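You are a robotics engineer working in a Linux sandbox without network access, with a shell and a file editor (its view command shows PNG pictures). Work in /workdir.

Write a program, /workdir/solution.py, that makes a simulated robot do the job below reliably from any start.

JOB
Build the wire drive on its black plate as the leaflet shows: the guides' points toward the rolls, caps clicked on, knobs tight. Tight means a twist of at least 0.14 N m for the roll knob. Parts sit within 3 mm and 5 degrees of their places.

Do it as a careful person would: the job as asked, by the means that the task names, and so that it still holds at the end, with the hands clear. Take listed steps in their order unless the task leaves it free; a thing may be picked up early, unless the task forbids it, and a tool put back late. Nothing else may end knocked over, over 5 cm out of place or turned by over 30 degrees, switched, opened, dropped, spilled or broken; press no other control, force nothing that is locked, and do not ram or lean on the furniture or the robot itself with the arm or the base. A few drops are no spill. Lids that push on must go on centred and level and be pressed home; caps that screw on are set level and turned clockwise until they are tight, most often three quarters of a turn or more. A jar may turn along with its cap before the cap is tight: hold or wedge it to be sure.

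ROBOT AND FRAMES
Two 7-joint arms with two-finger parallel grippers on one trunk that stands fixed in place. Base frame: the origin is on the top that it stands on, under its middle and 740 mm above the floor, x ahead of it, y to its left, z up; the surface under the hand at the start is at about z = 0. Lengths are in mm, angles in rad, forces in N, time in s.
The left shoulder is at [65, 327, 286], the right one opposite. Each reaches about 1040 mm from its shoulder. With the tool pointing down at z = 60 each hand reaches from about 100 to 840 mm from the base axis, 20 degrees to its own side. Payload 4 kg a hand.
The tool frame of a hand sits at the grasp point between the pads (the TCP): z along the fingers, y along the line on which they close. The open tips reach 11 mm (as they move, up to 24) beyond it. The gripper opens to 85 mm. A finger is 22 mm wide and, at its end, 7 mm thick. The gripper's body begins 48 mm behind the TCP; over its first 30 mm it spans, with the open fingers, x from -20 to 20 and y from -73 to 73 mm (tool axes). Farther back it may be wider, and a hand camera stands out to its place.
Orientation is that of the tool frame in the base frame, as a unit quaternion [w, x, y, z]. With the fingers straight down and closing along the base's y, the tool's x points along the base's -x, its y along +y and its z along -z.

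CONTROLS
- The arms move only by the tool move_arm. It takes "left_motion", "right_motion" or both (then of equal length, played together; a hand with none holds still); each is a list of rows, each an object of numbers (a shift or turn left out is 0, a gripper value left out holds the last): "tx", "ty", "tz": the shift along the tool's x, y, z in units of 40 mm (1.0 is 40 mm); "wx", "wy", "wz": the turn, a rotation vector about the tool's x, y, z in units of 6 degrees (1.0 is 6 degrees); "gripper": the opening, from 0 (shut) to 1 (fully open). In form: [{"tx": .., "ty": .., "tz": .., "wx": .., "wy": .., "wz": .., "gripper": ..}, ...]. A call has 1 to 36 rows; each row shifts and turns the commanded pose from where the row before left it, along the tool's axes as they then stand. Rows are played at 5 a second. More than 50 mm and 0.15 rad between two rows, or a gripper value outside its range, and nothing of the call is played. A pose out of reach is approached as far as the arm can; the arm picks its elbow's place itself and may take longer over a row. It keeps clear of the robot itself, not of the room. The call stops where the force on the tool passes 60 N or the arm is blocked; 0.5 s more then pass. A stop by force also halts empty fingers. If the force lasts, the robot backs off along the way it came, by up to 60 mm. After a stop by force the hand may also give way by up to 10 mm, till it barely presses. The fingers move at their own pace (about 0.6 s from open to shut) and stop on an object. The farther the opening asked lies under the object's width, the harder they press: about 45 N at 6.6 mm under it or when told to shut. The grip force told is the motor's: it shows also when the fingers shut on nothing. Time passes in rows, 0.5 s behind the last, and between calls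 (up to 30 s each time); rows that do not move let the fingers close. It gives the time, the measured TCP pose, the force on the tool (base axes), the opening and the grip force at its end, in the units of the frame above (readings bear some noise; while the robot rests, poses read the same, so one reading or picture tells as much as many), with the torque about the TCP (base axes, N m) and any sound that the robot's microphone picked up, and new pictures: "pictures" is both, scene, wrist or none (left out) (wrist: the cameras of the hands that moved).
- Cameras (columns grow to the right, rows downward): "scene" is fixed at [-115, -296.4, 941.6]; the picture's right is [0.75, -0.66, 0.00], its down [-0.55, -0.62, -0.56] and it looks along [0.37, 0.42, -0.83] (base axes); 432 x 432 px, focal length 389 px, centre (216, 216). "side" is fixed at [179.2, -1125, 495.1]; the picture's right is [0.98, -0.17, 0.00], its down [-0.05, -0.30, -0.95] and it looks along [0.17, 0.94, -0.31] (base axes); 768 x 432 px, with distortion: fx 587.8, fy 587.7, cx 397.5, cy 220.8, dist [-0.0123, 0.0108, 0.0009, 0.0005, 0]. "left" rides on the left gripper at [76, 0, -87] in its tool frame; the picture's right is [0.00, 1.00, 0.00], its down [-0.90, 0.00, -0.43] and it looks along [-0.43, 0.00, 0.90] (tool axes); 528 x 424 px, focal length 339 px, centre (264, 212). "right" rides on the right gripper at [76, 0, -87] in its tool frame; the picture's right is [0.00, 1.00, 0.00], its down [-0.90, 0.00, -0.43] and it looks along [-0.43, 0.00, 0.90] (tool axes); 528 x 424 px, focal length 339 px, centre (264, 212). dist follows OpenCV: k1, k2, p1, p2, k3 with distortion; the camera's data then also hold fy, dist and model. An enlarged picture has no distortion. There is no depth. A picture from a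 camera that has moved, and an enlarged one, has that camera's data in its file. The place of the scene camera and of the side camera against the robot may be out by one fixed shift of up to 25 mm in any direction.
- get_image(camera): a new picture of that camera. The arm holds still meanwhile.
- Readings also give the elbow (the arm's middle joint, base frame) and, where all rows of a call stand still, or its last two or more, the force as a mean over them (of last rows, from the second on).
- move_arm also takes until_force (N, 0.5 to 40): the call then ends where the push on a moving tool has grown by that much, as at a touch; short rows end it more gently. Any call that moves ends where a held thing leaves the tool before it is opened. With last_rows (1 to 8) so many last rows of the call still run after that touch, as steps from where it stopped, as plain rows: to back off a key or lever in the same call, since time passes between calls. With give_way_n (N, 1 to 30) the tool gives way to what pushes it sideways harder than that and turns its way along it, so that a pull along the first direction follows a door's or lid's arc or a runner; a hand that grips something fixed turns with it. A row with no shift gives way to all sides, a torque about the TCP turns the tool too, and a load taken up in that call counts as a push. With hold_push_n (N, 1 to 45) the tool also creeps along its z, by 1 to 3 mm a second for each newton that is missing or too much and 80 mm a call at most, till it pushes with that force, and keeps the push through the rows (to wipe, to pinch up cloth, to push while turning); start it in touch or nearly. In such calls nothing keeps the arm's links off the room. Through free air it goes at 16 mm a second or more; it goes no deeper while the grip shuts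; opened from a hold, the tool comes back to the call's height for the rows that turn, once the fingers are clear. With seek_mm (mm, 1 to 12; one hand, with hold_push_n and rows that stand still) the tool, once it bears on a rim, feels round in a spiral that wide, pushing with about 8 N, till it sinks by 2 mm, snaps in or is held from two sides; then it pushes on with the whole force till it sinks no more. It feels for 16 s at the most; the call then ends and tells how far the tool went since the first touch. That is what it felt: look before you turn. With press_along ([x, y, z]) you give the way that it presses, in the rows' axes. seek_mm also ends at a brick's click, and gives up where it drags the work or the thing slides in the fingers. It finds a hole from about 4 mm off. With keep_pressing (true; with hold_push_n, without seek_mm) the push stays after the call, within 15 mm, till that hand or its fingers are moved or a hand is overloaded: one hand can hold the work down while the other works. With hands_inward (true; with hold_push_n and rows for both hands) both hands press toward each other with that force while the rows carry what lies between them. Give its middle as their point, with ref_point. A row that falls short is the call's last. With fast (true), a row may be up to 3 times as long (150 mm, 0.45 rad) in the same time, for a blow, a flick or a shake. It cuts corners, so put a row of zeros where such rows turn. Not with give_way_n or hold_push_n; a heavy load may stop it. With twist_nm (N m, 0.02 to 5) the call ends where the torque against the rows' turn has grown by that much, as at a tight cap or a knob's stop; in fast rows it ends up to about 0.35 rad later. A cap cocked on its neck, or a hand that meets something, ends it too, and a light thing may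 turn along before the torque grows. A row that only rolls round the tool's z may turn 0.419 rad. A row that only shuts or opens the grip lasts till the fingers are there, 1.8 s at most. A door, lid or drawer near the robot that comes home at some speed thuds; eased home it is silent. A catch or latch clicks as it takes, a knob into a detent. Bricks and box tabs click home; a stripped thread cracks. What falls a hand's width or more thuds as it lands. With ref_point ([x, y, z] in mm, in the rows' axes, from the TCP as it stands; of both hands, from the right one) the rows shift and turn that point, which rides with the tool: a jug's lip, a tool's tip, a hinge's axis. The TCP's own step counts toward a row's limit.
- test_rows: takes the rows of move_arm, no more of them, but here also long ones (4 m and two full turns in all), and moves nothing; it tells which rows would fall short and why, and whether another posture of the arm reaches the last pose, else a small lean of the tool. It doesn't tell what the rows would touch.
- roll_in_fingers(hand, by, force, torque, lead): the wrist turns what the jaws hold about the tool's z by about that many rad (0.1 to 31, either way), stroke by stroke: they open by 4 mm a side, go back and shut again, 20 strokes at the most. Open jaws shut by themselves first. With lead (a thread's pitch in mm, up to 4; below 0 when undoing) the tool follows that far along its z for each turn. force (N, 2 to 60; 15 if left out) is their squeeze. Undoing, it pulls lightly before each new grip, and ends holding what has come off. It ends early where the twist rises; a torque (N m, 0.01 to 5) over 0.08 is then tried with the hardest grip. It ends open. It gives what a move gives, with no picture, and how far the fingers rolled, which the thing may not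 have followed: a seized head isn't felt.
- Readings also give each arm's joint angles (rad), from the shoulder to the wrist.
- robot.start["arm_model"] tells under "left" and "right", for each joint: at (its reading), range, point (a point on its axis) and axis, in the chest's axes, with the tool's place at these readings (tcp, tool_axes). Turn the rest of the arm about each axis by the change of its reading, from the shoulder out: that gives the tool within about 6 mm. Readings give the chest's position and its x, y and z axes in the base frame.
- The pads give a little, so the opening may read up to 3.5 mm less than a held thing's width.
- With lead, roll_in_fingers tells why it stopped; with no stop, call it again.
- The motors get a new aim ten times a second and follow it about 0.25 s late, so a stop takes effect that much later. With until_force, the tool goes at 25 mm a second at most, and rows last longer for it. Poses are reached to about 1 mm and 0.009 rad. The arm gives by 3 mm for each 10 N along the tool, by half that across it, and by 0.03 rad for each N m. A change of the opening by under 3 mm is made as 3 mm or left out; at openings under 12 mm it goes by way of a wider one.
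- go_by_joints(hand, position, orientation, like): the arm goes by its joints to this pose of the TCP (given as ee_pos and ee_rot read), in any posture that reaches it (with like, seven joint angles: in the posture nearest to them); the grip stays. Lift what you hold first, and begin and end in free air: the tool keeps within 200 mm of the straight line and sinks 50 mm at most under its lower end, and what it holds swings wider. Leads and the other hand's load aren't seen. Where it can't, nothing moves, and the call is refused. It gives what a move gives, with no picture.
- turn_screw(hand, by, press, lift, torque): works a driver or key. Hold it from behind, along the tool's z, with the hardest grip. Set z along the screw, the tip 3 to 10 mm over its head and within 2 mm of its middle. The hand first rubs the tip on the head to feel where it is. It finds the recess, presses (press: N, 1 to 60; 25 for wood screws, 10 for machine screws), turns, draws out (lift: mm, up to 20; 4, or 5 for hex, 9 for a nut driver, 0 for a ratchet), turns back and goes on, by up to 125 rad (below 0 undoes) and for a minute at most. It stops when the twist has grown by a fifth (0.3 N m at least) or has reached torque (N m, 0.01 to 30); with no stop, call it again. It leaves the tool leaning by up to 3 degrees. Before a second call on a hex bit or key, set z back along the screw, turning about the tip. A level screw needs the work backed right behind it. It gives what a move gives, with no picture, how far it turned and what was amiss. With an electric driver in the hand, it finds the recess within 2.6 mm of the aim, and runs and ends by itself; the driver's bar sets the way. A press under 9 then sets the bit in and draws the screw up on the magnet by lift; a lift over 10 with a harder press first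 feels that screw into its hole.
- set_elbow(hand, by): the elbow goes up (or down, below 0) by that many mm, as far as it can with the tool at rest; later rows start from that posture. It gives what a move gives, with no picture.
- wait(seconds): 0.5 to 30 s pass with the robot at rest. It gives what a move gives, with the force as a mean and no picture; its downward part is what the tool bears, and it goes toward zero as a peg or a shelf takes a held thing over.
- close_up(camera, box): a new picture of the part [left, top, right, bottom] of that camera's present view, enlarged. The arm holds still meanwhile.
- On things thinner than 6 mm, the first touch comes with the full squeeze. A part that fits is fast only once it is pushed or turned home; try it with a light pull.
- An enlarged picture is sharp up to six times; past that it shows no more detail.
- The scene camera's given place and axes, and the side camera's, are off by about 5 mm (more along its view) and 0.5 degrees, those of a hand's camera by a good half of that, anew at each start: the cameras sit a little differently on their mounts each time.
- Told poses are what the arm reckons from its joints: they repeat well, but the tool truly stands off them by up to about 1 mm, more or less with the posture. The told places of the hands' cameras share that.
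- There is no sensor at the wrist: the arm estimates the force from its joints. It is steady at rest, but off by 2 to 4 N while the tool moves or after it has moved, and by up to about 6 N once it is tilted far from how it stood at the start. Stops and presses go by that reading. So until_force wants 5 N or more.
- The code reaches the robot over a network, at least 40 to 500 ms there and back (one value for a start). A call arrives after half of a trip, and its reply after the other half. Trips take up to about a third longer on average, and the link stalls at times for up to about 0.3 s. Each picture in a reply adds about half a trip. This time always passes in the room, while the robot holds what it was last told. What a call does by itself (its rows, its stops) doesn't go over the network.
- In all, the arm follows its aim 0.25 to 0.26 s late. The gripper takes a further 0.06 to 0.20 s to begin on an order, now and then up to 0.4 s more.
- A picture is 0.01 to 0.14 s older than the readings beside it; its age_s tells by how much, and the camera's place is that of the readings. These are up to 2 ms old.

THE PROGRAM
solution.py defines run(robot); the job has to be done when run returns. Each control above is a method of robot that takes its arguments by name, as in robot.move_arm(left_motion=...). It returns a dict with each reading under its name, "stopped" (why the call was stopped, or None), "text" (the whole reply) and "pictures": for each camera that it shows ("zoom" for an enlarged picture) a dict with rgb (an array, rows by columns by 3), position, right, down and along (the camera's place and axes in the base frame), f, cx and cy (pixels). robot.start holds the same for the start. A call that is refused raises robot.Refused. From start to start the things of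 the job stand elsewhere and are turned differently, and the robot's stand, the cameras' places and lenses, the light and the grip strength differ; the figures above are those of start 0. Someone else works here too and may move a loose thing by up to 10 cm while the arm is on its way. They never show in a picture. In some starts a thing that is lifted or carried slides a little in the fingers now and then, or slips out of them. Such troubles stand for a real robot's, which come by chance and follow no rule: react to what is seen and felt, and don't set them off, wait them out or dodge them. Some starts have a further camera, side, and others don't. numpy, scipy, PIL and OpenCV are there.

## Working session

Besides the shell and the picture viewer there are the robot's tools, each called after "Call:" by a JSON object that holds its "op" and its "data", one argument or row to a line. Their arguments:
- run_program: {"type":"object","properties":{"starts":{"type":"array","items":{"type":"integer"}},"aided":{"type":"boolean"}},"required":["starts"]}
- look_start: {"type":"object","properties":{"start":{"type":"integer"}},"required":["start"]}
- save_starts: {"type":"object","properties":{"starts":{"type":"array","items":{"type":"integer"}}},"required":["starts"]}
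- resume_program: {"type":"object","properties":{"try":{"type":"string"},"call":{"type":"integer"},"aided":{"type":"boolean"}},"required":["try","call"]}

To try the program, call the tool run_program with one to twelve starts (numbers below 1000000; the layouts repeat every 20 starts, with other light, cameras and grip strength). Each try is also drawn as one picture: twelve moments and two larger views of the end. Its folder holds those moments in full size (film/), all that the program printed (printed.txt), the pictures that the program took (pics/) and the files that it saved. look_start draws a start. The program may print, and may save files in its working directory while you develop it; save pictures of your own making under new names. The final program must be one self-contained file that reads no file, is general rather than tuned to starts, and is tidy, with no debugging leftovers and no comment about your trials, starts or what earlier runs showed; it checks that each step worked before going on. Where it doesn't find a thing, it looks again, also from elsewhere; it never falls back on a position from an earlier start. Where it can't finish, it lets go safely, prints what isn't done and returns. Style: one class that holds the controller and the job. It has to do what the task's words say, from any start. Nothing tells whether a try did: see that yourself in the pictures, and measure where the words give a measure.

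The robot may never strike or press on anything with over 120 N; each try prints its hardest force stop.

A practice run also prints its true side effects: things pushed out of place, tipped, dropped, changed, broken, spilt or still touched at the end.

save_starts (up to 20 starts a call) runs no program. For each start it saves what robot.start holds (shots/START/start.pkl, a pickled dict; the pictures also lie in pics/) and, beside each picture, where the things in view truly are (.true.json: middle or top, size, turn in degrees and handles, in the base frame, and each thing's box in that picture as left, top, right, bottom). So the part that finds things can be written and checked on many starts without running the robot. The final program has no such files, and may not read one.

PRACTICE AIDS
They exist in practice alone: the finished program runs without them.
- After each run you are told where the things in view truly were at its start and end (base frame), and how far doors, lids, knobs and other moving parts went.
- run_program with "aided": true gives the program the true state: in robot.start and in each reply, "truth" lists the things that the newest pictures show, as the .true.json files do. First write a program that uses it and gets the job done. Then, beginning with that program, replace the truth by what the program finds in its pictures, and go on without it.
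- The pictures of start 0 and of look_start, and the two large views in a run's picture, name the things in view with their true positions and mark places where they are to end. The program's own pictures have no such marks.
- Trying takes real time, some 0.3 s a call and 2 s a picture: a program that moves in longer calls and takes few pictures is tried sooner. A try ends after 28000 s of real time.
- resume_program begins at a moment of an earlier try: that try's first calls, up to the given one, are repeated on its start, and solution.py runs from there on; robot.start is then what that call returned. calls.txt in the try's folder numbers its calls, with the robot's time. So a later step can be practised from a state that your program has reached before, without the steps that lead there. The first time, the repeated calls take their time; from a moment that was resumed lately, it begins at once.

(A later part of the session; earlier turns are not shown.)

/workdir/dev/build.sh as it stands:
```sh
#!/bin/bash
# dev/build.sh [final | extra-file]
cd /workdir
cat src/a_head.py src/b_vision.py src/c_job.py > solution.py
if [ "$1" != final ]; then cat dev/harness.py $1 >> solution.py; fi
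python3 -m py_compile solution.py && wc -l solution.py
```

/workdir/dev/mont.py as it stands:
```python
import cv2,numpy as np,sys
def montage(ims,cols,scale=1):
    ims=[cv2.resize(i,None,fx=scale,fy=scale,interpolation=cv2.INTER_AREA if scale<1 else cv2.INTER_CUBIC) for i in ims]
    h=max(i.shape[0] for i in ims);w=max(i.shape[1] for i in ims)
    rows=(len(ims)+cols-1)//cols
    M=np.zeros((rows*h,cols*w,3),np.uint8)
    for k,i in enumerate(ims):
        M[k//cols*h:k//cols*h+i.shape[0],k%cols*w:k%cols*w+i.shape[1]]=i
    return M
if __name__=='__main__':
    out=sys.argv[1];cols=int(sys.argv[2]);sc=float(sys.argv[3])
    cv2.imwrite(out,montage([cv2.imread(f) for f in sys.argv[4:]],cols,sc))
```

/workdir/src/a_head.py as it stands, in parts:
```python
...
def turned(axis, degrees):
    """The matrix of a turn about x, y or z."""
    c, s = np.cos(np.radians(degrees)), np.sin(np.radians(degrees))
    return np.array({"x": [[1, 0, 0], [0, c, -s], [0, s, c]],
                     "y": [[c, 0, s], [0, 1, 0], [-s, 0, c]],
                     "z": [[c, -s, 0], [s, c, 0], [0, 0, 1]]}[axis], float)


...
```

```bash
cd /workdir; sed -n 330,660p src/c_job.py; cat dev/harness.py; cat dev/x_drop.py
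```

```text
        if part.name in GUIDES and part.yaw is not None:
            step, first = 180 if part.rest.tilt else 90, part.yaw
        for lean in LEANS:
            best = best_of([best] + [self.grip_at(part, hand, yaw, lean) for hand in hands
                                     for yaw in yaws_for(hand, part.spot, step, first)])
            if best and best.merit > 19:
                break
        return best

    def inspect(self, part):
        """Measures the part under the hand; tells whether it is what it was taken for."""
        view = self.look()
        close = self.zoom(view, part.spot + KINDS[part.name].body[-1][1] / 2 * UP, 2 * KINDS[part.name].reach + 22)
        alike = [name for name in KINDS if KINDS[name].colour == KINDS[part.name].colour]
        share, name, pose = max(((share, name, pose) for name in alike
                                 for pose, share in [measure_standing(close, name, part.spot)]), key=lambda r: r[0])
        rest = STANDING
        if name in GUIDES and share < 0.85:
            pose, share, rest = max((pose, share, rest), measure_fallen(close, name, part.spot), key=lambda r: r[1])
        self.loose = [other for other in self.loose if np.linalg.norm(other.spot - part.spot) > 28]
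        if share < 0.62:
            self.duds.append(part.spot)
            return False
        part.name, part.votes, part.error = name, Counter({name: 10}), 0.5
        part.spot, part.yaw, part.rest = pose[:3] * [1, 1, 0], pose[3], rest
        self.loose.append(part)
        return True

    def best_grip(self, name):
        """The best grip on a part of this kind, or else on one that may have been mistaken for another."""
        named = [part for part in self.loose if part.name == name]
        alike = [part for part in self.loose if part.yaw is None and KINDS[part.name].colour == KINDS[name].colour]
        return best_of(map(self.grip_on, named)) or best_of(map(self.grip_on, alike))

    def approach(self, grip):
        """Brings the open hand over the part."""
        self.use(grip.hand)
        if abs(self.opening() - grip.opening) > 3:
            self.set_opening(grip.opening)
        if not self.travel(raised(grip.pose, HOVER)):
            self.barred.append(grip)
            raise RuntimeError(f"the {grip.hand} hand can't get to the {grip.part.name} that way")

    def pick(self, name, grip):
        """Takes a part of this kind from the table."""
        self.approach(grip)
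        if not self.inspect(grip.part) or grip.part.name != name:
            raise RuntimeError(f"the {name} isn't where it was seen")
        self.grasp(grip.part)

    def grasp(self, part):
        """Grips a part that has been measured, and lifts it."""
        grip = self.grip_on(part, SIDES if part.rest.tilt else [self.hand])
        if grip is None:
            raise RuntimeError(f"the {self.hand} hand has no room round the {part.name}")
        self.approach(grip)
        self.forget(part)
        self.glide(raised(grip.pose, 30))
        if not self.glide(grip.pose, until_force=12):
            self.barred.append(grip)
        else:
            self.set_opening(0)
            if -3.5 < self.opening() - grip.width < 2:
                (at, axes), (tilt, twist) = self.tool(), attitude(part, grip.pose.yaw)
                foot = (on_axis(part, 0) - at) @ axes * [1, 0, 1]
                self.hold = Hold(part.name, foot, self.pose().lean - tilt, twist, self.opening())
        if not self.hold:
            self.set_opening(grip.opening)
        self.glide(raised(grip.pose, HOVER))
        if not self.hold:
            raise RuntimeError(f"the fingers missed the {part.name}")
        self.check_hold()

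    def look_round(self):
        """Looks over the table round the hand, from as high as it comes on the spot."""
        at = self.pose().at
        poses = [self.view_pose(at * [1, 1, 0], 340, yaw, 25) for yaw in yaws_for(self.hand, at, 30)]
        poses = [pose for pose in poses if ease(self.hand, pose) > 20 and self.room([pose], self.opening()) > 25]
        if poses and self.travel(min(poses, key=lambda pose: abs(pose.yaw - self.pose().yaw))):
            self.look()

    def search(self, name):
        """Looks over the table again until a part of this kind can be gripped."""
        for _ in range(2):
            for spots, hand in itertools.product(SCANS, sorted(SIDES, key=lambda hand: hand != self.hand)):
                for x, y, yaw in spots:
                    self.use(hand)
                    self.scan(x, SIDES[hand] * y, SIDES[hand] * yaw)
                    if grip := self.best_grip(name):
                        return grip
            self.duds, self.barred = [], []
        return None

    # ---- carrying

    def check_hold(self):
        """Fails if the opening shows that the part has left the fingers."""
        if abs(self.opening() - self.hold.width) > 4:
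            name = self.hold.name
            self.release()
            raise RuntimeError(f"the {name} slipped out of the fingers")

    def carry(self, goal):
        arrived = self.travel(goal)
        self.check_hold()
        if not arrived:
            raise RuntimeError(f"the hand can't get there with the {self.hold.name}")

    def measure_hold(self, view):
        """Finds where the part sits in the fingers now; tells whether it showed clearly."""
        hold, (at, axes), upright = self.hold, self.tool(), tool_axes(0, 0)
        radius, height = KINDS[hold.name].body[-1]
        middle = hold.foot + 0.6 * height * tool_axes(0, hold.lean)[2]
        span = 2 * radius + 24 + height * abs(np.sin(np.radians(hold.lean)))
        close = reframed(self.zoom(view, at + axes @ middle, span), at, axes @ upright)
        pose, share = measure_held(close, hold.name, np.r_[upright @ hold.foot, hold.twist, 0, -hold.lean])
        if share > 0.5:
            self.hold = hold._replace(foot=upright @ pose[:3], lean=-pose[5], twist=pose[3])
        return share > 0.5

    def release(self):
        self.set_opening(self.hold.width + 8)
        self.hold = None

    def free_spot(self):
        """The nearest pose that stands the held part where an upright hand can take it again."""
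        hold, now = self.hold, self.pose()
        spots = np.array([(x, y, 0.0) for x in range(140, 540, 20) for y in range(-480, 500, 20)])
        spots = spots[self.distances(spots + 5 * UP) > KINDS[hold.name].reach + 28]
        for spot in sorted(spots, key=lambda spot: np.linalg.norm(spot - now.at)):
            handy = 290 < np.linalg.norm((spot - SHOULDER[self.hand])[:2]) < 600
            if handy and self.distances(spot[None] + 100 * UP) > 75:
                for yaw in sorted(yaws_for(self.hand, spot, 30), key=lambda yaw: abs(yaw - now.yaw)):
                    pose = carry_pose(hold, spot, yaw)
                    if ease(self.hand, pose) > 25 and self.room([pose, raised(pose, HOVER)], hold.width + 8) > 8:
                        return spot, pose
        raise RuntimeError(f"there is no free spot for the {hold.name}")

    def put_down(self):
        """Stands the held part on the table."""
        spot, pose = self.free_spot()
        self.carry(raised(pose, HOVER))
        self.measure_hold(self.look())
        spot, pose = self.free_spot()
        self.carry(raised(pose, HOVER))
        self.glide(raised(pose, 25))
        self.glide(raised(pose, -14), until_force=6)
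        name = self.hold.name
        self.release()
        self.loose.append(new_part(name, spot, 3.0))
        self.glide(raised(pose, HOVER))

    # ---- fitting

    def seats(self, place):
        """The hand's poses that have the held part home in its place, the best one first."""
        foot, period = placed(self.plate, place.foot), KINDS[place.kind].period
        first = self.plate[3] + (place.facing - self.hold.twist if period else 0)
        options = []
        for yaw in yaws_for(self.hand, foot, period or 15, first):
            pose = carry_pose(self.hold, foot, yaw)
            slack = min(ease(self.hand, pose), ease(self.hand, raised(pose, HOVER)))
            room = self.room([raised(pose, z) for z in (0, 10, 25)], self.hold.width + 8)
            if slack > 0 and room > 0:
                options.append((min(room, 5) + min(slack, 80) / 20 - abs(yaw - self.pose().yaw) / 150, pose))
        return [pose for _, pose in sorted(options, key=lambda option: -option[0])]

    def locate_plate(self, view):
        """The plate's frame as this very view has it."""
        state, share = fit_edges([view], plate_edges, self.plate, [1, 1, 0, 0.3], (2, 1.2, 0.9), 0.2)
        return state[:4] if share > 0.35 else self.plate

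    def line_up(self, place):
        """Brings the held part over its place and looks at both; gives the hand's pose for home."""
        seats = self.seats(place)
        if not seats:
            raise RuntimeError(f"the hand can't reach the place of the {place.name}")
        self.carry(raised(seats[0], 58 - place.foot[2]))
        view = self.look()
        if not self.measure_hold(view) or abs(self.hold.lean) > UPRIGHT:
            raise RuntimeError(f"the {place.kind} sits askew in the fingers")
        plate, yaw = self.locate_plate(view), seats[0].yaw
        if KINDS[place.kind].period:
            yaw += wrapped(plate[3] + place.facing - self.hold.twist - yaw, KINDS[place.kind].period)
        return carry_pose(self.hold, placed(plate, place.foot), yaw)

    def push_home(self, home, place):
        """Lowers the part gently, helps it where it sticks and presses it down; tells whether it went in."""
        entry = place.entry - place.foot[2]
        down = home.at[2] + 4 + (THREAD if place.kind == "knob" else 0)
        for gap in (8, 3):
            self.glide(raised(home, entry + gap))
        self.check_hold()
        self.sounds = ""
        self.creep(home, entry + 3, -1)
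        if self.pose().at[2] > down:
            self.play([{"tz": 0}] * 4, hold_push_n=8, seek_mm=2.5)
        if self.pose().at[2] > down:
            self.rock()
        if self.pose().at[2] < down:
            self.play([{"tz": 0}] * 8, hold_push_n={"cap": 18, "knob": 6}.get(place.kind, 12))
        self.check_hold()
        return self.pose().at[2] < down

    def rock(self):
        """Rocks the part to and fro about its middle under a light push, which frees it where it has wedged."""
        middle = self.hold.foot + KINDS[self.hold.name].body[-1][1] / 2 * tool_axes(0, self.hold.lean)[2]
        rows = [{"wy": 0.2 * way} for way in [1] * 6 + [-1] * 12 + [1] * 6 + [0] * 3]
        self.play(rows, hold_push_n=8, ref_point=middle.tolist())

    def click_on(self):
        """Presses the cap harder if it hasn't clicked yet; tells whether it is fast, by ear or by a light pull."""
        if "snap" not in self.sounds:
            self.play([{"tz": 0}] * 8, hold_push_n=36)
        return "snap" in self.sounds or not self.creep(self.pose(), 0, 6)

    def roll(self, way):
        """Turns the knob one way until that ends by itself; gives the turns made, or 0 if there was no end."""
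        turns = 0.0
        for _ in range(6):
            self.reading = self.robot.roll_in_fingers(hand=self.hand, by=25 * way, torque=TIGHT, lead=PITCH * way)
            turns += abs(self.reading.get("fingers rolled", 0)) / (2 * np.pi)
            if self.reading["stopped"]:
                return turns
        return 0.0

    def screw_down(self):
        """Tells whether the knob came tight at the end of its thread; if not, it is taken off again."""
        if self.roll(1) * PITCH > 0.75 * THREAD:
            return True
        self.roll(-1)
        return False

    def confirm(self, place):
        """Tells whether the part is seen home in its place, from where the hand is or else from another side."""
        foot, (radius, height) = placed(self.plate, place.foot), KINDS[place.kind].body[-1]
        others = [Pose(foot + 100 * UP, self.pose().yaw + turn, 0.0) for turn in (70, -70, 140, -140)]
        for pose in [None] + [pose for pose in others if ease(self.hand, pose) > 0][:2]:
            if pose is None or self.travel(pose):
                close = self.zoom(self.look(), foot + 0.6 * height * UP, 2 * radius + 30)
                seen, share = measure_at_home(close, place.kind, foot, self.plate[3] + place.facing)
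                if share > 0.6 and np.linalg.norm(seen[:3] - foot) < 2.5:
                    return True
        return False

    def fit(self, place):
        """Puts the held part into its place."""
        home = self.line_up(place)
        fasten = {"cap": self.click_on, "knob": self.screw_down}.get(place.kind)
        self.unsettled = place
        went_in = self.push_home(home, place) and (fasten is None or fasten())
        if went_in:
            self.release()
        self.glide(self.pose()._replace(at=home.at + (62 - place.foot[2]) * UP))
        if not went_in:
            self.check_hold()
            raise RuntimeError(f"the {place.kind} doesn't go in")
        if fasten is None and not self.confirm(place):
            raise RuntimeError(f"the {place.kind} doesn't sit as it should")
        self.built.append(place)
        self.unsettled = None

    def clear(self, place):
        """Feels for a part that was left on this place, and puts it back on the table."""
        part = new_part(place.kind, placed(self.plate, place.foot), 3.0, self.plate[3] + place.facing)
        for _ in range(3):
            with suppress(RuntimeError):
                self.grasp(part)
            if self.hold:
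                self.put_down()
                return

    def recover(self):
        """Clears up after a step that failed: the part goes back on the table, or is looked for."""
        place, self.unsettled = self.unsettled, None
        self.glide(lifted(self.hand, self.pose(), 165))
        if self.hold:
            self.put_down()
        else:
            self.look_round()
        if place:
            self.clear(place)

    def install(self, place):
        """Fetches and fits one part, starting over where something goes wrong; tells whether it is in."""
        for _ in range(10):
            try:
                if not self.hold:
                    grip = self.best_grip(place.kind) or self.search(place.kind)
                    if grip is None:
                        print(f"No {place.kind} is to be seen within reach.")
                        return False
                    self.pick(place.kind, grip)
                if abs(self.hold.lean) > UPRIGHT:
                    self.put_down()
                else:
                    self.fit(place)
                    return True
            except (RuntimeError, self.robot.Refused) as trouble:
                print(f"Starting over with the {place.name}: {trouble}.")
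                with suppress(RuntimeError, self.robot.Refused):
                    self.recover()
        return False

    def build(self):
        """Does the whole job, and ends with both hands empty and parked."""
        try:
            self.survey()
            for place in PLACES:
                if not self.install(place):
                    break
        except (RuntimeError, self.robot.Refused) as trouble:
            print(f"Stopped: {trouble}.")
        if self.hold:
            self.glide(raised(self.pose(), -self.pose().at[2]), until_force=6)
            self.release()
        if len(self.built) < len(PLACES):
            print("Not fitted:", ", ".join(place.name for place in PLACES if place not in self.built))
        self.park()


def run(robot):
    WireDriveBuilder(robot).build()


# ---- DEV HARNESS
import pickle as _pk, time as _tm, traceback as _tb, os as _os
np.set_printoptions(suppress=True, precision=2, linewidth=200)
_LOG = []; _REC = []; _FITS = []; _ST = dict(depth=0, n=0, t=0.0)
def _log(*a): _LOG.append(f"{_ST['n']:4d} {_ST['t']:6.1f} " + '  ' * _ST['depth'] + ' '.join(_fmt(x) for x in a))
def _fmt(x):
    if isinstance(x, Place): return x.name
    if isinstance(x, Pose): return f"P({x.at[0]:.1f},{x.at[1]:.1f},{x.at[2]:.1f},y{x.yaw:.1f},l{x.lean:.1f})"
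    if isinstance(x, Grip): return f'G({x.merit:.1f},{_fmt(x.part)},{x.hand},{_fmt(x.pose)},{x.width},{x.opening})'
    if isinstance(x, Hold): return f"H({x.name},{x.foot},l{x.lean:.1f},t{x.twist:.1f},w{x.width})"
    if isinstance(x, SimpleNamespace): return 'view' if hasattr(x, 'rgb') else f"<{x.name} {x.spot[:2].round(1)}{' T%.0f/%.0f' % x.rest[:2] if x.rest.tilt else ''}>"
    if isinstance(x, (float, np.floating)): return f"{x:.2f}"
    if isinstance(x, (list, tuple)): return '[' + ' '.join(_fmt(y) for y in x[:20]) + ']'
    return str(x)
class _Spy:
    def __init__(s, r): s._r = r; s.start = r.start; s.Refused = r.Refused; _REC.append(('start', {}, _pack(r.start)))
    def __getattr__(s, name):
        def call(**kw):
            try: rep = getattr(s._r, name)(**kw)
            except s.Refused as e:
                _REC.append((name, kw, str(e))); _log('REFUSED', name, e); raise
            _ST['n'] += 1; _ST['t'] = rep.get('t', _ST['t']); _REC.append((name, kw, _pack(rep)))
            h = kw.get('hand') or kw.get('camera') or ('left' if 'left_motion' in kw else 'right')
            if h + '_ee_pos' in rep:
                o = {k: v for k, v in kw.items() if not k.endswith('motion') and k != 'hand'}
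                rows = kw.get(h + '_motion', [])
                extra = {k: v for k, v in rep.items() if not k.startswith(('left_', 'right_', 'chest', 'left joints', 'right joints', 'stopped in')) and k not in ('text', 't', 'pictures', 'truth') and v is not None}
                _log('>', name[:4], h[0], len(rows), '' if name == 'go_by_joints' else o or '', str(rep[h + '_ee_pos']).replace(',', ''), 'F', str(rep[h + '_wrist_force']).replace(',', ''), 'w', str(rep[h + '_width']), 'j', ' '.join(f'{x:.1f}' for x in rep[h + '_joint angles']), {k: (v[:70] if isinstance(v, str) else v) for k, v in extra.items()} or '')
                if name == 'roll_in_fingers' or 'seek_mm' in kw: _log('  TEXT', [l for l in rep['text'].split('\n') if not l.startswith(('left_', 'right_', 'chest', 'left joints', 'right joints'))])
            elif name == 'test_rows': _log('> test', rep['text'][:200])
            else: _log('>', name)
            return rep
        return call
def _pack(rep):
    rep = dict(rep)
    rep['pictures'] = {k: {**p, 'rgb': cv2.imencode('.png', p['rgb'], [cv2.IMWRITE_PNG_COMPRESSION, 1])[1]} for k, p in (rep.get('pictures') or {}).items()}
    return rep
def _wrap(name, after=None):
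    f = getattr(WireDriveBuilder, name)
    def g(self, *a, **k):
        _log(name.upper(), *a); _ST['depth'] += 1
        try:
            r = f(self, *a, **k)
            if after: _log('=', after(self, r))
            return r
        except RuntimeError as e:
            _log('!!', e); raise
        finally: _ST['depth'] -= 1
    setattr(WireDriveBuilder, name, g)
for _n, _a in dict(survey=lambda s, r: [s.plate, s.leaflet, s.loose], calibrate=lambda s, r: [s.plate, s.mount[s.hand][:3], s.mount[s.hand][3:] * 1000],
                   pick=lambda s, r: s.hold, inspect=lambda s, r: r, rock=None, clear=None, click_on=lambda s, r: [r, s.sounds], roll=lambda s, r: r, search=lambda s, r: s.loose, travel=None, look_round=None,
                   measure_hold=lambda s, r: s.hold, locate_plate=lambda s, r: r - s.plate, fit=None, push_home=lambda s, r: r, line_up=lambda s, r: r, screw_down=None, put_down=None,
                   install=None, recover=None, confirm=lambda s, r: r, right_part=None, turn_over=None, forget=None).items():
    if hasattr(WireDriveBuilder, _n): _wrap(_n, _a)
_fit_edges = fit_edges
def fit_edges(views, model, guess, spread, reaches, blur):
    state, share = _fit_edges(views, model, guess, spread, reaches, blur)
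    name = model.args[0] if hasattr(model, 'args') else 'plate'
    _log('fit_edges', name, state[:6], 'd', state[:len(guess)][:6] - np.array(guess)[:6], 'share', share)
    _FITS.append(dict(n=_ST['n'], name=name, views=views, state=state, share=share, guess=guess, spread=spread))
    return state, share
def run(robot):
    t0 = _tm.process_time()
    try:
        b = WireDriveBuilder(_Spy(robot)); globals()['_B'] = b
        exec(globals().get('_MAIN', 'b.build()'))
    except Exception:
        _LOG.append(_tb.format_exc()); print(_tb.format_exc()[-600:])
    if not globals().get('_REPLAY'):
        open('log.txt', 'w').write('\n'.join(_LOG) + '\n'); _pk.dump(_REC, open('rec.pkl', 'wb'))
    print('calls', _ST['n'], 't', _ST['t'], 'cpu', round(_tm.process_time() - t0), 'troubles', [l.split('!!')[1] for l in _LOG if '!!' in l][:8])
_TRUE = {'drive gear': 'drive gear', 'roll gear': 'roll gear', 'plain roll': 'plain feed roll', 'grooved roll': 'grooved feed roll', 'inlet guide': 'inlet wire guide',
         'middle guide': 'middle wire guide', 'outlet guide': 'outlet wire guide', 'cap': 'axle cap', 'knob': 'roll knob'}
def _keep(v): return {**{k: x for k, x in vars(v).items() if k not in ('colours', 'hidden')}, 'rgb': cv2.imencode('.png', v.rgb)[1]}
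def _let_fall(b, place, rng):
    path = b.way_to(raised(b.seats(place)[0], 58 - place.foot[2]))
    out = [(abs((p.at - b.plate[:3]) @ turned('z', b.plate[3])) - HOUSING[1])[:2].max() for p in path]
    over = [k for k, o in enumerate(out) if o < 25]
    k = over[min(int(rng.exponential(1.0)), len(over) - 1)]
    rows = b.rows(path) + [{'tz': 0}] * 2
    rows[k]['gripper'] = (b.hold.width + 10) / 85
    b.play(rows)
    _log('DROPPED', place.kind, out[k])
def _drop(b):
    b.survey(); data = []
    rng = np.random.default_rng(int(b.plate[0] * 100 + b.robot.start['right_ee_pos'][0] * 10) + 1)
    first = int(rng.choice([0, 0, 1, 2, 3, 4, 5, 6, 7, 8, 9, 10]))
    for place in PLACES[:first]: b.install(place)
    rest = list(PLACES[first:])
    chosen = rest[:3] + [rest[i] for i in sorted(rng.permutation(np.arange(3, len(rest)))[:4])]
    for place in chosen:
        try:
            grip = b.best_grip(place.kind)
            if grip is None: continue
            b.pick(place.kind, grip)
            if abs(b.hold.lean) > UPRIGHT:
                b.put_down(); b.pick(place.kind, b.best_grip(place.kind))
            known = [p.spot for p in b.loose if p.name == place.kind] + [placed(b.plate, p.foot) for p in b.built if p.kind == place.kind] + [d['centre'] for d in data if d['name'] == place.kind and d['centre'] is not None]
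            _let_fall(b, place, rng); b.hold = None
            b.glide(lifted(b.hand, b.pose(), 210)); b.set_opening(85)
            views, truth, loose = [], [], list(b.loose)
            for yaw in yaws_for(b.hand, b.plate[:3], 90, b.plate[3] + 45)[::SIDES[b.hand]]:
                pose = Pose(b.plate[:3] + turned('z', yaw) @ [12, 40 if len(views) % 2 else -40, 160], yaw, 0.0)
                if ease(b.hand, pose) > 0 and b.travel(pose):
                    rep = b.robot.get_image(camera=b.hand); truth += rep['truth']
                    v = b.view_of(rep['pictures'][b.hand]); views.append(_keep(v))
            new = [t for t in truth if t['name'] == _TRUE[place.kind] and all(np.linalg.norm((t['centre'] - s)[:2]) > 6 for s in known)]
            d = dict(name=place.kind, views=views, plate=b.plate, leaflet=b.leaflet, built=[p.name for p in b.built], centre=np.array(new[0]['centre']) if new else None, tilt=new[0]['tilt'] if new else None, closes=[], loose=[(p.name, p.spot) for p in loose])
            data.append(d); print(place.kind, d['centre'], d['tilt'])
            if new:
                b.set_opening(KINDS[place.kind].width + 10)
                poses = [raised(grip_pose(d['centre'] - 3 * UP, 30, yaw, 0), HOVER) for yaw in yaws_for(b.hand, d['centre'], 100, rng.uniform(0, 100))]
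                for pose in [p for p in poses if ease(b.hand, p) > 0 and b.room([p], 50) > 5][:2]:
                    if b.travel(pose):
                        v = b.view_of(b.robot.get_image(camera=b.hand)['pictures'][b.hand])
                        d['closes'].append(_keep(b.zoom(v, d['centre'] + rng.normal(0, 3, 3), 2 * KINDS[place.kind].reach + 34)))
                b.glide(lifted(b.hand, b.pose(), 200))
        except RuntimeError as e:
            _log('sabotage failed', e); b.recover()
    _pk.dump(data, open('drops.pkl', 'wb'))
    b.park()
_MAIN = '_drop(b)'
```

```bash
cd /workdir; cp -r src dev/src_before_028; dev/build.sh >/dev/null; cat dev/replay.py | head -60; cat dev/drops.py; cat > dev/dl.py <<'EOF'
import sys, pickle, glob
sys.path.insert(0, '/workdir')
import numpy as np, cv2
from types import SimpleNamespace
def load():
    out = []
    for f in sorted(glob.glob('/workdir/runs/027_start*/drops.pkl'), key=lambda s: int(s.split('start')[1].split('/')[0])):
        for d in pickle.load(open(f, 'rb')):
            d['run'] = f.split('/')[-2]
            for key in ('views', 'closes'):
                d[key] = [SimpleNamespace(**{**v, 'rgb': cv2.imdecode(v['rgb'], 1)}) for v in d[key]]
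            out.append(d)
    return out
if __name__ == '__main__':
    import solution as S
    np.set_printoptions(suppress=True, precision=0)
    for i, d in enumerate(load()):
        loc = None if d['centre'] is None else (d['centre'] - d['plate'][:3] * [1, 1, 0]) @ S.turned('z', d['plate'][3])
        print(i, d['run'], d['name'], len(d['built']), loc, d['tilt'], len(d['views']), len(d['closes']))
EOF
python3 dev/dl.py
```

```text
"""python -i / exec: replay(run_dir) runs the present source against recorded replies"""
import sys,pickle,json,time,glob,os; sys.path.insert(0,'/workdir/dev')
import cv2, numpy as np
class End(BaseException): pass
class Refused(Exception): pass
def unpack(rep):
    rep=dict(rep); rep['pictures']={k:{**p,'rgb':cv2.imdecode(p['rgb'],1)} for k,p in rep['pictures'].items()}; return rep
class Fake:
    Refused=Refused
    def __init__(s,rec,upto): s.rec=rec; s.i=0; s.upto=upto; s.start=unpack(rec[0][2])
    def __getattr__(s,name):
        def call(**kw):
            s.i+=1
            if s.i>=len(s.rec) or s.i>s.upto: raise End('end')
            n,k,rep=s.rec[s.i]
            if n!=name or set(k)!=set(kw): raise End(f'diverged at {s.i}: {n} {list(k)} vs {name} {list(kw)}')
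            if isinstance(rep,str): raise Refused(rep)
            return unpack(rep)
        return call
def replay(d,upto=1e9,own=True):
    d=d if os.path.isdir(str(d)) else glob.glob(f'/workdir/runs/{int(d):03d}_*')[0]
    src=open(d+'/solution.py').read() if own else ''.join(open('/workdir/'+f).read() for f in('src/a_head.py','src/b_vision.py','src/c_job.py','dev/harness.py'))
    G={'_REPLAY':True,'__name__':'sol'}; exec(compile(src,'sol','exec'),G); G['_pack']=lambda r:None
    try: G['run'](Fake(pickle.load(open(d+'/rec.pkl','rb')),upto))
    except End as e: print('replay:',e)
    return G
def views_of(run,upto=1e9):
    """replays and gives every view that went into take_stock, with the builder's state then"""
    d=run if os.path.isdir(str(run)) else glob.glob(f'/workdir/runs/{int(run):03d}_*')[0]
    G={'_REPLAY':True,'__name__':'sol'}; exec(compile(open(d+'/solution.py').read(),'sol','exec'),G); G['_pack']=lambda r:None
    out=[]; C=G['WireDriveBuilder']; f=C.take_stock
    def g(self,view):
        f(self,view); out.append(dict(n=G['_ST']['n'],view={k:v for k,v in vars(view).items() if k not in('colours','hidden')},plate=self.plate.copy(),leaflet=self.leaflet.copy(),built=len(self.built),held=self.hold is not None,hand=self.hand,cal=bool(self.mount[self.hand].any())))
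    C.take_stock=g
    import io,contextlib
    with contextlib.redirect_stdout(io.StringIO()):
        try: G['run'](Fake(pickle.load(open(d+'/rec.pkl','rb')),upto))
        except End: pass
    return out,G
def fits_of(d,upto=1e9):
    import io,contextlib
    d=d if os.path.isdir(str(d)) else '/workdir/runs/'+d
    with contextlib.redirect_stdout(io.StringIO()): G=replay(d,upto)
    out=[]
    for f in G['_FITS']:
        f=dict(f); f['views']=[{k:v for k,v in vars(x).items() if k not in('colours','hidden')} for x in f['views']]; out.append(f)
    return out
if __name__=='__main__':
    for d in sys.argv[1:]: pickle.dump([f for f in fits_of(d)],open(f'/workdir/data/fits_{d}.pkl','wb'))
import sys,pickle,cv2,re,glob,numpy as np; sys.path.insert(0,'/workdir/dev')
from mont import montage
ims=[]
for d in sorted(glob.glob(f'/workdir/runs/{sys.argv[1]}_*')):
    R=[r for r in pickle.load(open(d+'/rec.pkl','rb')) if not isinstance(r[2],str)]
    L=[l for l in open(d+'/log.txt') if 'DROPPED' in l]
    n=int(L[-1].split()[0]); print(d[-8:],[' '.join(l.split()[3:]) for l in L],n)
    print('   ',[(t['name'],t['centre'],t['tilt']) for t in R[n][2]['truth'] if t.get('tilt',0)>2])
    p=list(R[n][2]['pictures'].values())[0]; ims.append(cv2.imdecode(p['rgb'],1)[...,::-1].copy())
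cv2.imwrite('/workdir/dev/m1.png',montage(ims,3,.9))
0 027_start9 roll gear 4 [121.  17.  12.] 0 3 2
1 027_start9 plain roll 4 [  17. -225.    7.] 180 3 2
2 027_start9 plain roll 4 [117.  92.   7.] 0 3 2
3 027_start9 grooved roll 4 [-409.   78.   20.] 90 3 0
4 027_start9 inlet guide 4 [-109.  -95.   21.] 0 3 2
5 027_start9 outlet guide 4 [-217. -165.   21.] 0 3 2
6 027_start9 cap 4 [132.  49.   8.] 0 3 2
7 027_start10 roll gear 3 [-508.   89.   20.] 90 3 2
8 027_start10 roll gear 3 [-84.  95.  12.] 0 3 2
9 027_start10 plain roll 3 [ 54. -62.  57.] 0 3 2
10 027_start10 cap 3 [206. -33.   8.] 180 3 2
11 027_start10 cap 3 [131. -30.   8.] 0 3 2
12 027_start10 knob 3 [  32. -135.   14.] 0 3 2
13 027_start11 plain roll 5 [184.  60.   7.] 180 3 2
14 027_start11 plain roll 5 [122. -19.   7.] 0 3 2
15 027_start11 grooved roll 5 [134. -41.  16.] 31 3 2
16 027_start11 grooved roll 5 [122.  69.  20.] 90 3 2
17 027_start11 cap 5 [ 82. 100.   8.] 0 3 2
18 027_start11 cap 5 [137.  46.   8.] 180 3 2
19 027_start11 knob 5 [ 17. 132.  13.] 94 3 2
20 027_start12 roll gear 2 [-89. 115.  12.] 0 3 2
21 027_start12 roll gear 2 [-75.  68.  62.] 0 3 2
22 027_start12 roll gear 2 [-128.  -13.   12.] 0 3 2
23 027_start12 plain roll 2 [226. -56.   7.] 0 3 2
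24 027_start12 inlet guide 2 [-160.   16.    8.] 90 3 2
25 027_start12 middle guide 2 [-193.  -73.    6.] 90 3 2
26 027_start12 cap 2 None None 3 0
27 027_start13 plain roll 5 [136.  65.   9.] 174 3 2
28 027_start13 grooved roll 5 [132. -32.   7.] 0 3 2
29 027_start13 middle guide 5 [-214.   -6.    6.] 90 3 2
30 027_start13 outlet guide 5 [-138. -101.   21.] 0 3 2
31 027_start13 cap 5 [ 123. -109.    8.] 0 3 2
32 027_start13 cap 5 [ 54. -53.  58.] 0 3 2
33 027_start14 roll gear 1 [-73.  50.  62.] 0 3 2
34 027_start14 roll gear 1 [-218.  -48.   12.] 0 3 2
35 027_start14 plain roll 1 [48. 47. 70.] 90 3 2
36 027_start14 inlet guide 1 [-133.   64.    8.] 90 3 2
37 027_start14 knob 1 [172. -92.  14.] 180 3 1
38 027_start15 drive gear 0 [-95. 142.  12.] 180 3 2
39 027_start15 roll gear 0 [-107. -125.   12.] 0 3 2
40 027_start15 roll gear 0 [-93.   8.  18.] 0 3 2
41 027_start15 roll gear 0 [-86.  10.  18.] 0 3 2
42 027_start15 plain roll 0 [73. 67. 57.] 0 3 2
43 027_start15 grooved roll 0 [190. -26.   7.] 0 3 2
44 027_start15 knob 0 [ 94. -54.  64.] 0 3 2
45 027_start16 plain roll 6 [97. 50. 57.] 0 3 2
46 027_start16 grooved roll 6 [ 44. -89.   7.] 180 3 2
47 027_start16 grooved roll 6 [147.  19.   7.] 180 3 2
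48 027_start16 outlet guide 6 [ 95. 168.   8.] 90 3 2
49 027_start16 cap 6 None None 3 0
50 027_start16 cap 6 [138. -62.   8.] 180 3 2
```

```bash
cd /workdir; cat dev/mont.py; cat > /tmp/m.py <<'EOF'
import sys; sys.path.insert(0,'/workdir/dev')
from dl import *
from mont import montage
D=load()
ims=[]
for i in [1,7,9,10,13,15,16,18,19,21,27,32,33,35,37,38,40,41,42,44,45,46,50,0]:
    d=D[i]
    im=d['closes'][0].rgb.copy()
    cv2.putText(im,f"{i} {d['name']} {d['tilt']}",(5,25),0,0.9,(255,255,0),2)
    ims.append(im)
cv2.imwrite('/workdir/dev/m1.png',montage(ims,6,.55))
EOF
python3 /tmp/m.py
```

```text
import cv2,numpy as np,sys
def montage(ims,cols,scale=1):
    ims=[cv2.resize(i,None,fx=scale,fy=scale,interpolation=cv2.INTER_AREA if scale<1 else cv2.INTER_CUBIC) for i in ims]
    h=max(i.shape[0] for i in ims);w=max(i.shape[1] for i in ims)
    rows=(len(ims)+cols-1)//cols
    M=np.zeros((rows*h,cols*w,3),np.uint8)
    for k,i in enumerate(ims):
        M[k//cols*h:k//cols*h+i.shape[0],k%cols*w:k%cols*w+i.shape[1]]=i
    return M
if __name__=='__main__':
    out=sys.argv[1];cols=int(sys.argv[2]);sc=float(sys.argv[3])
    cv2.imwrite(out,montage([cv2.imread(f) for f in sys.argv[4:]],cols,sc))
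```

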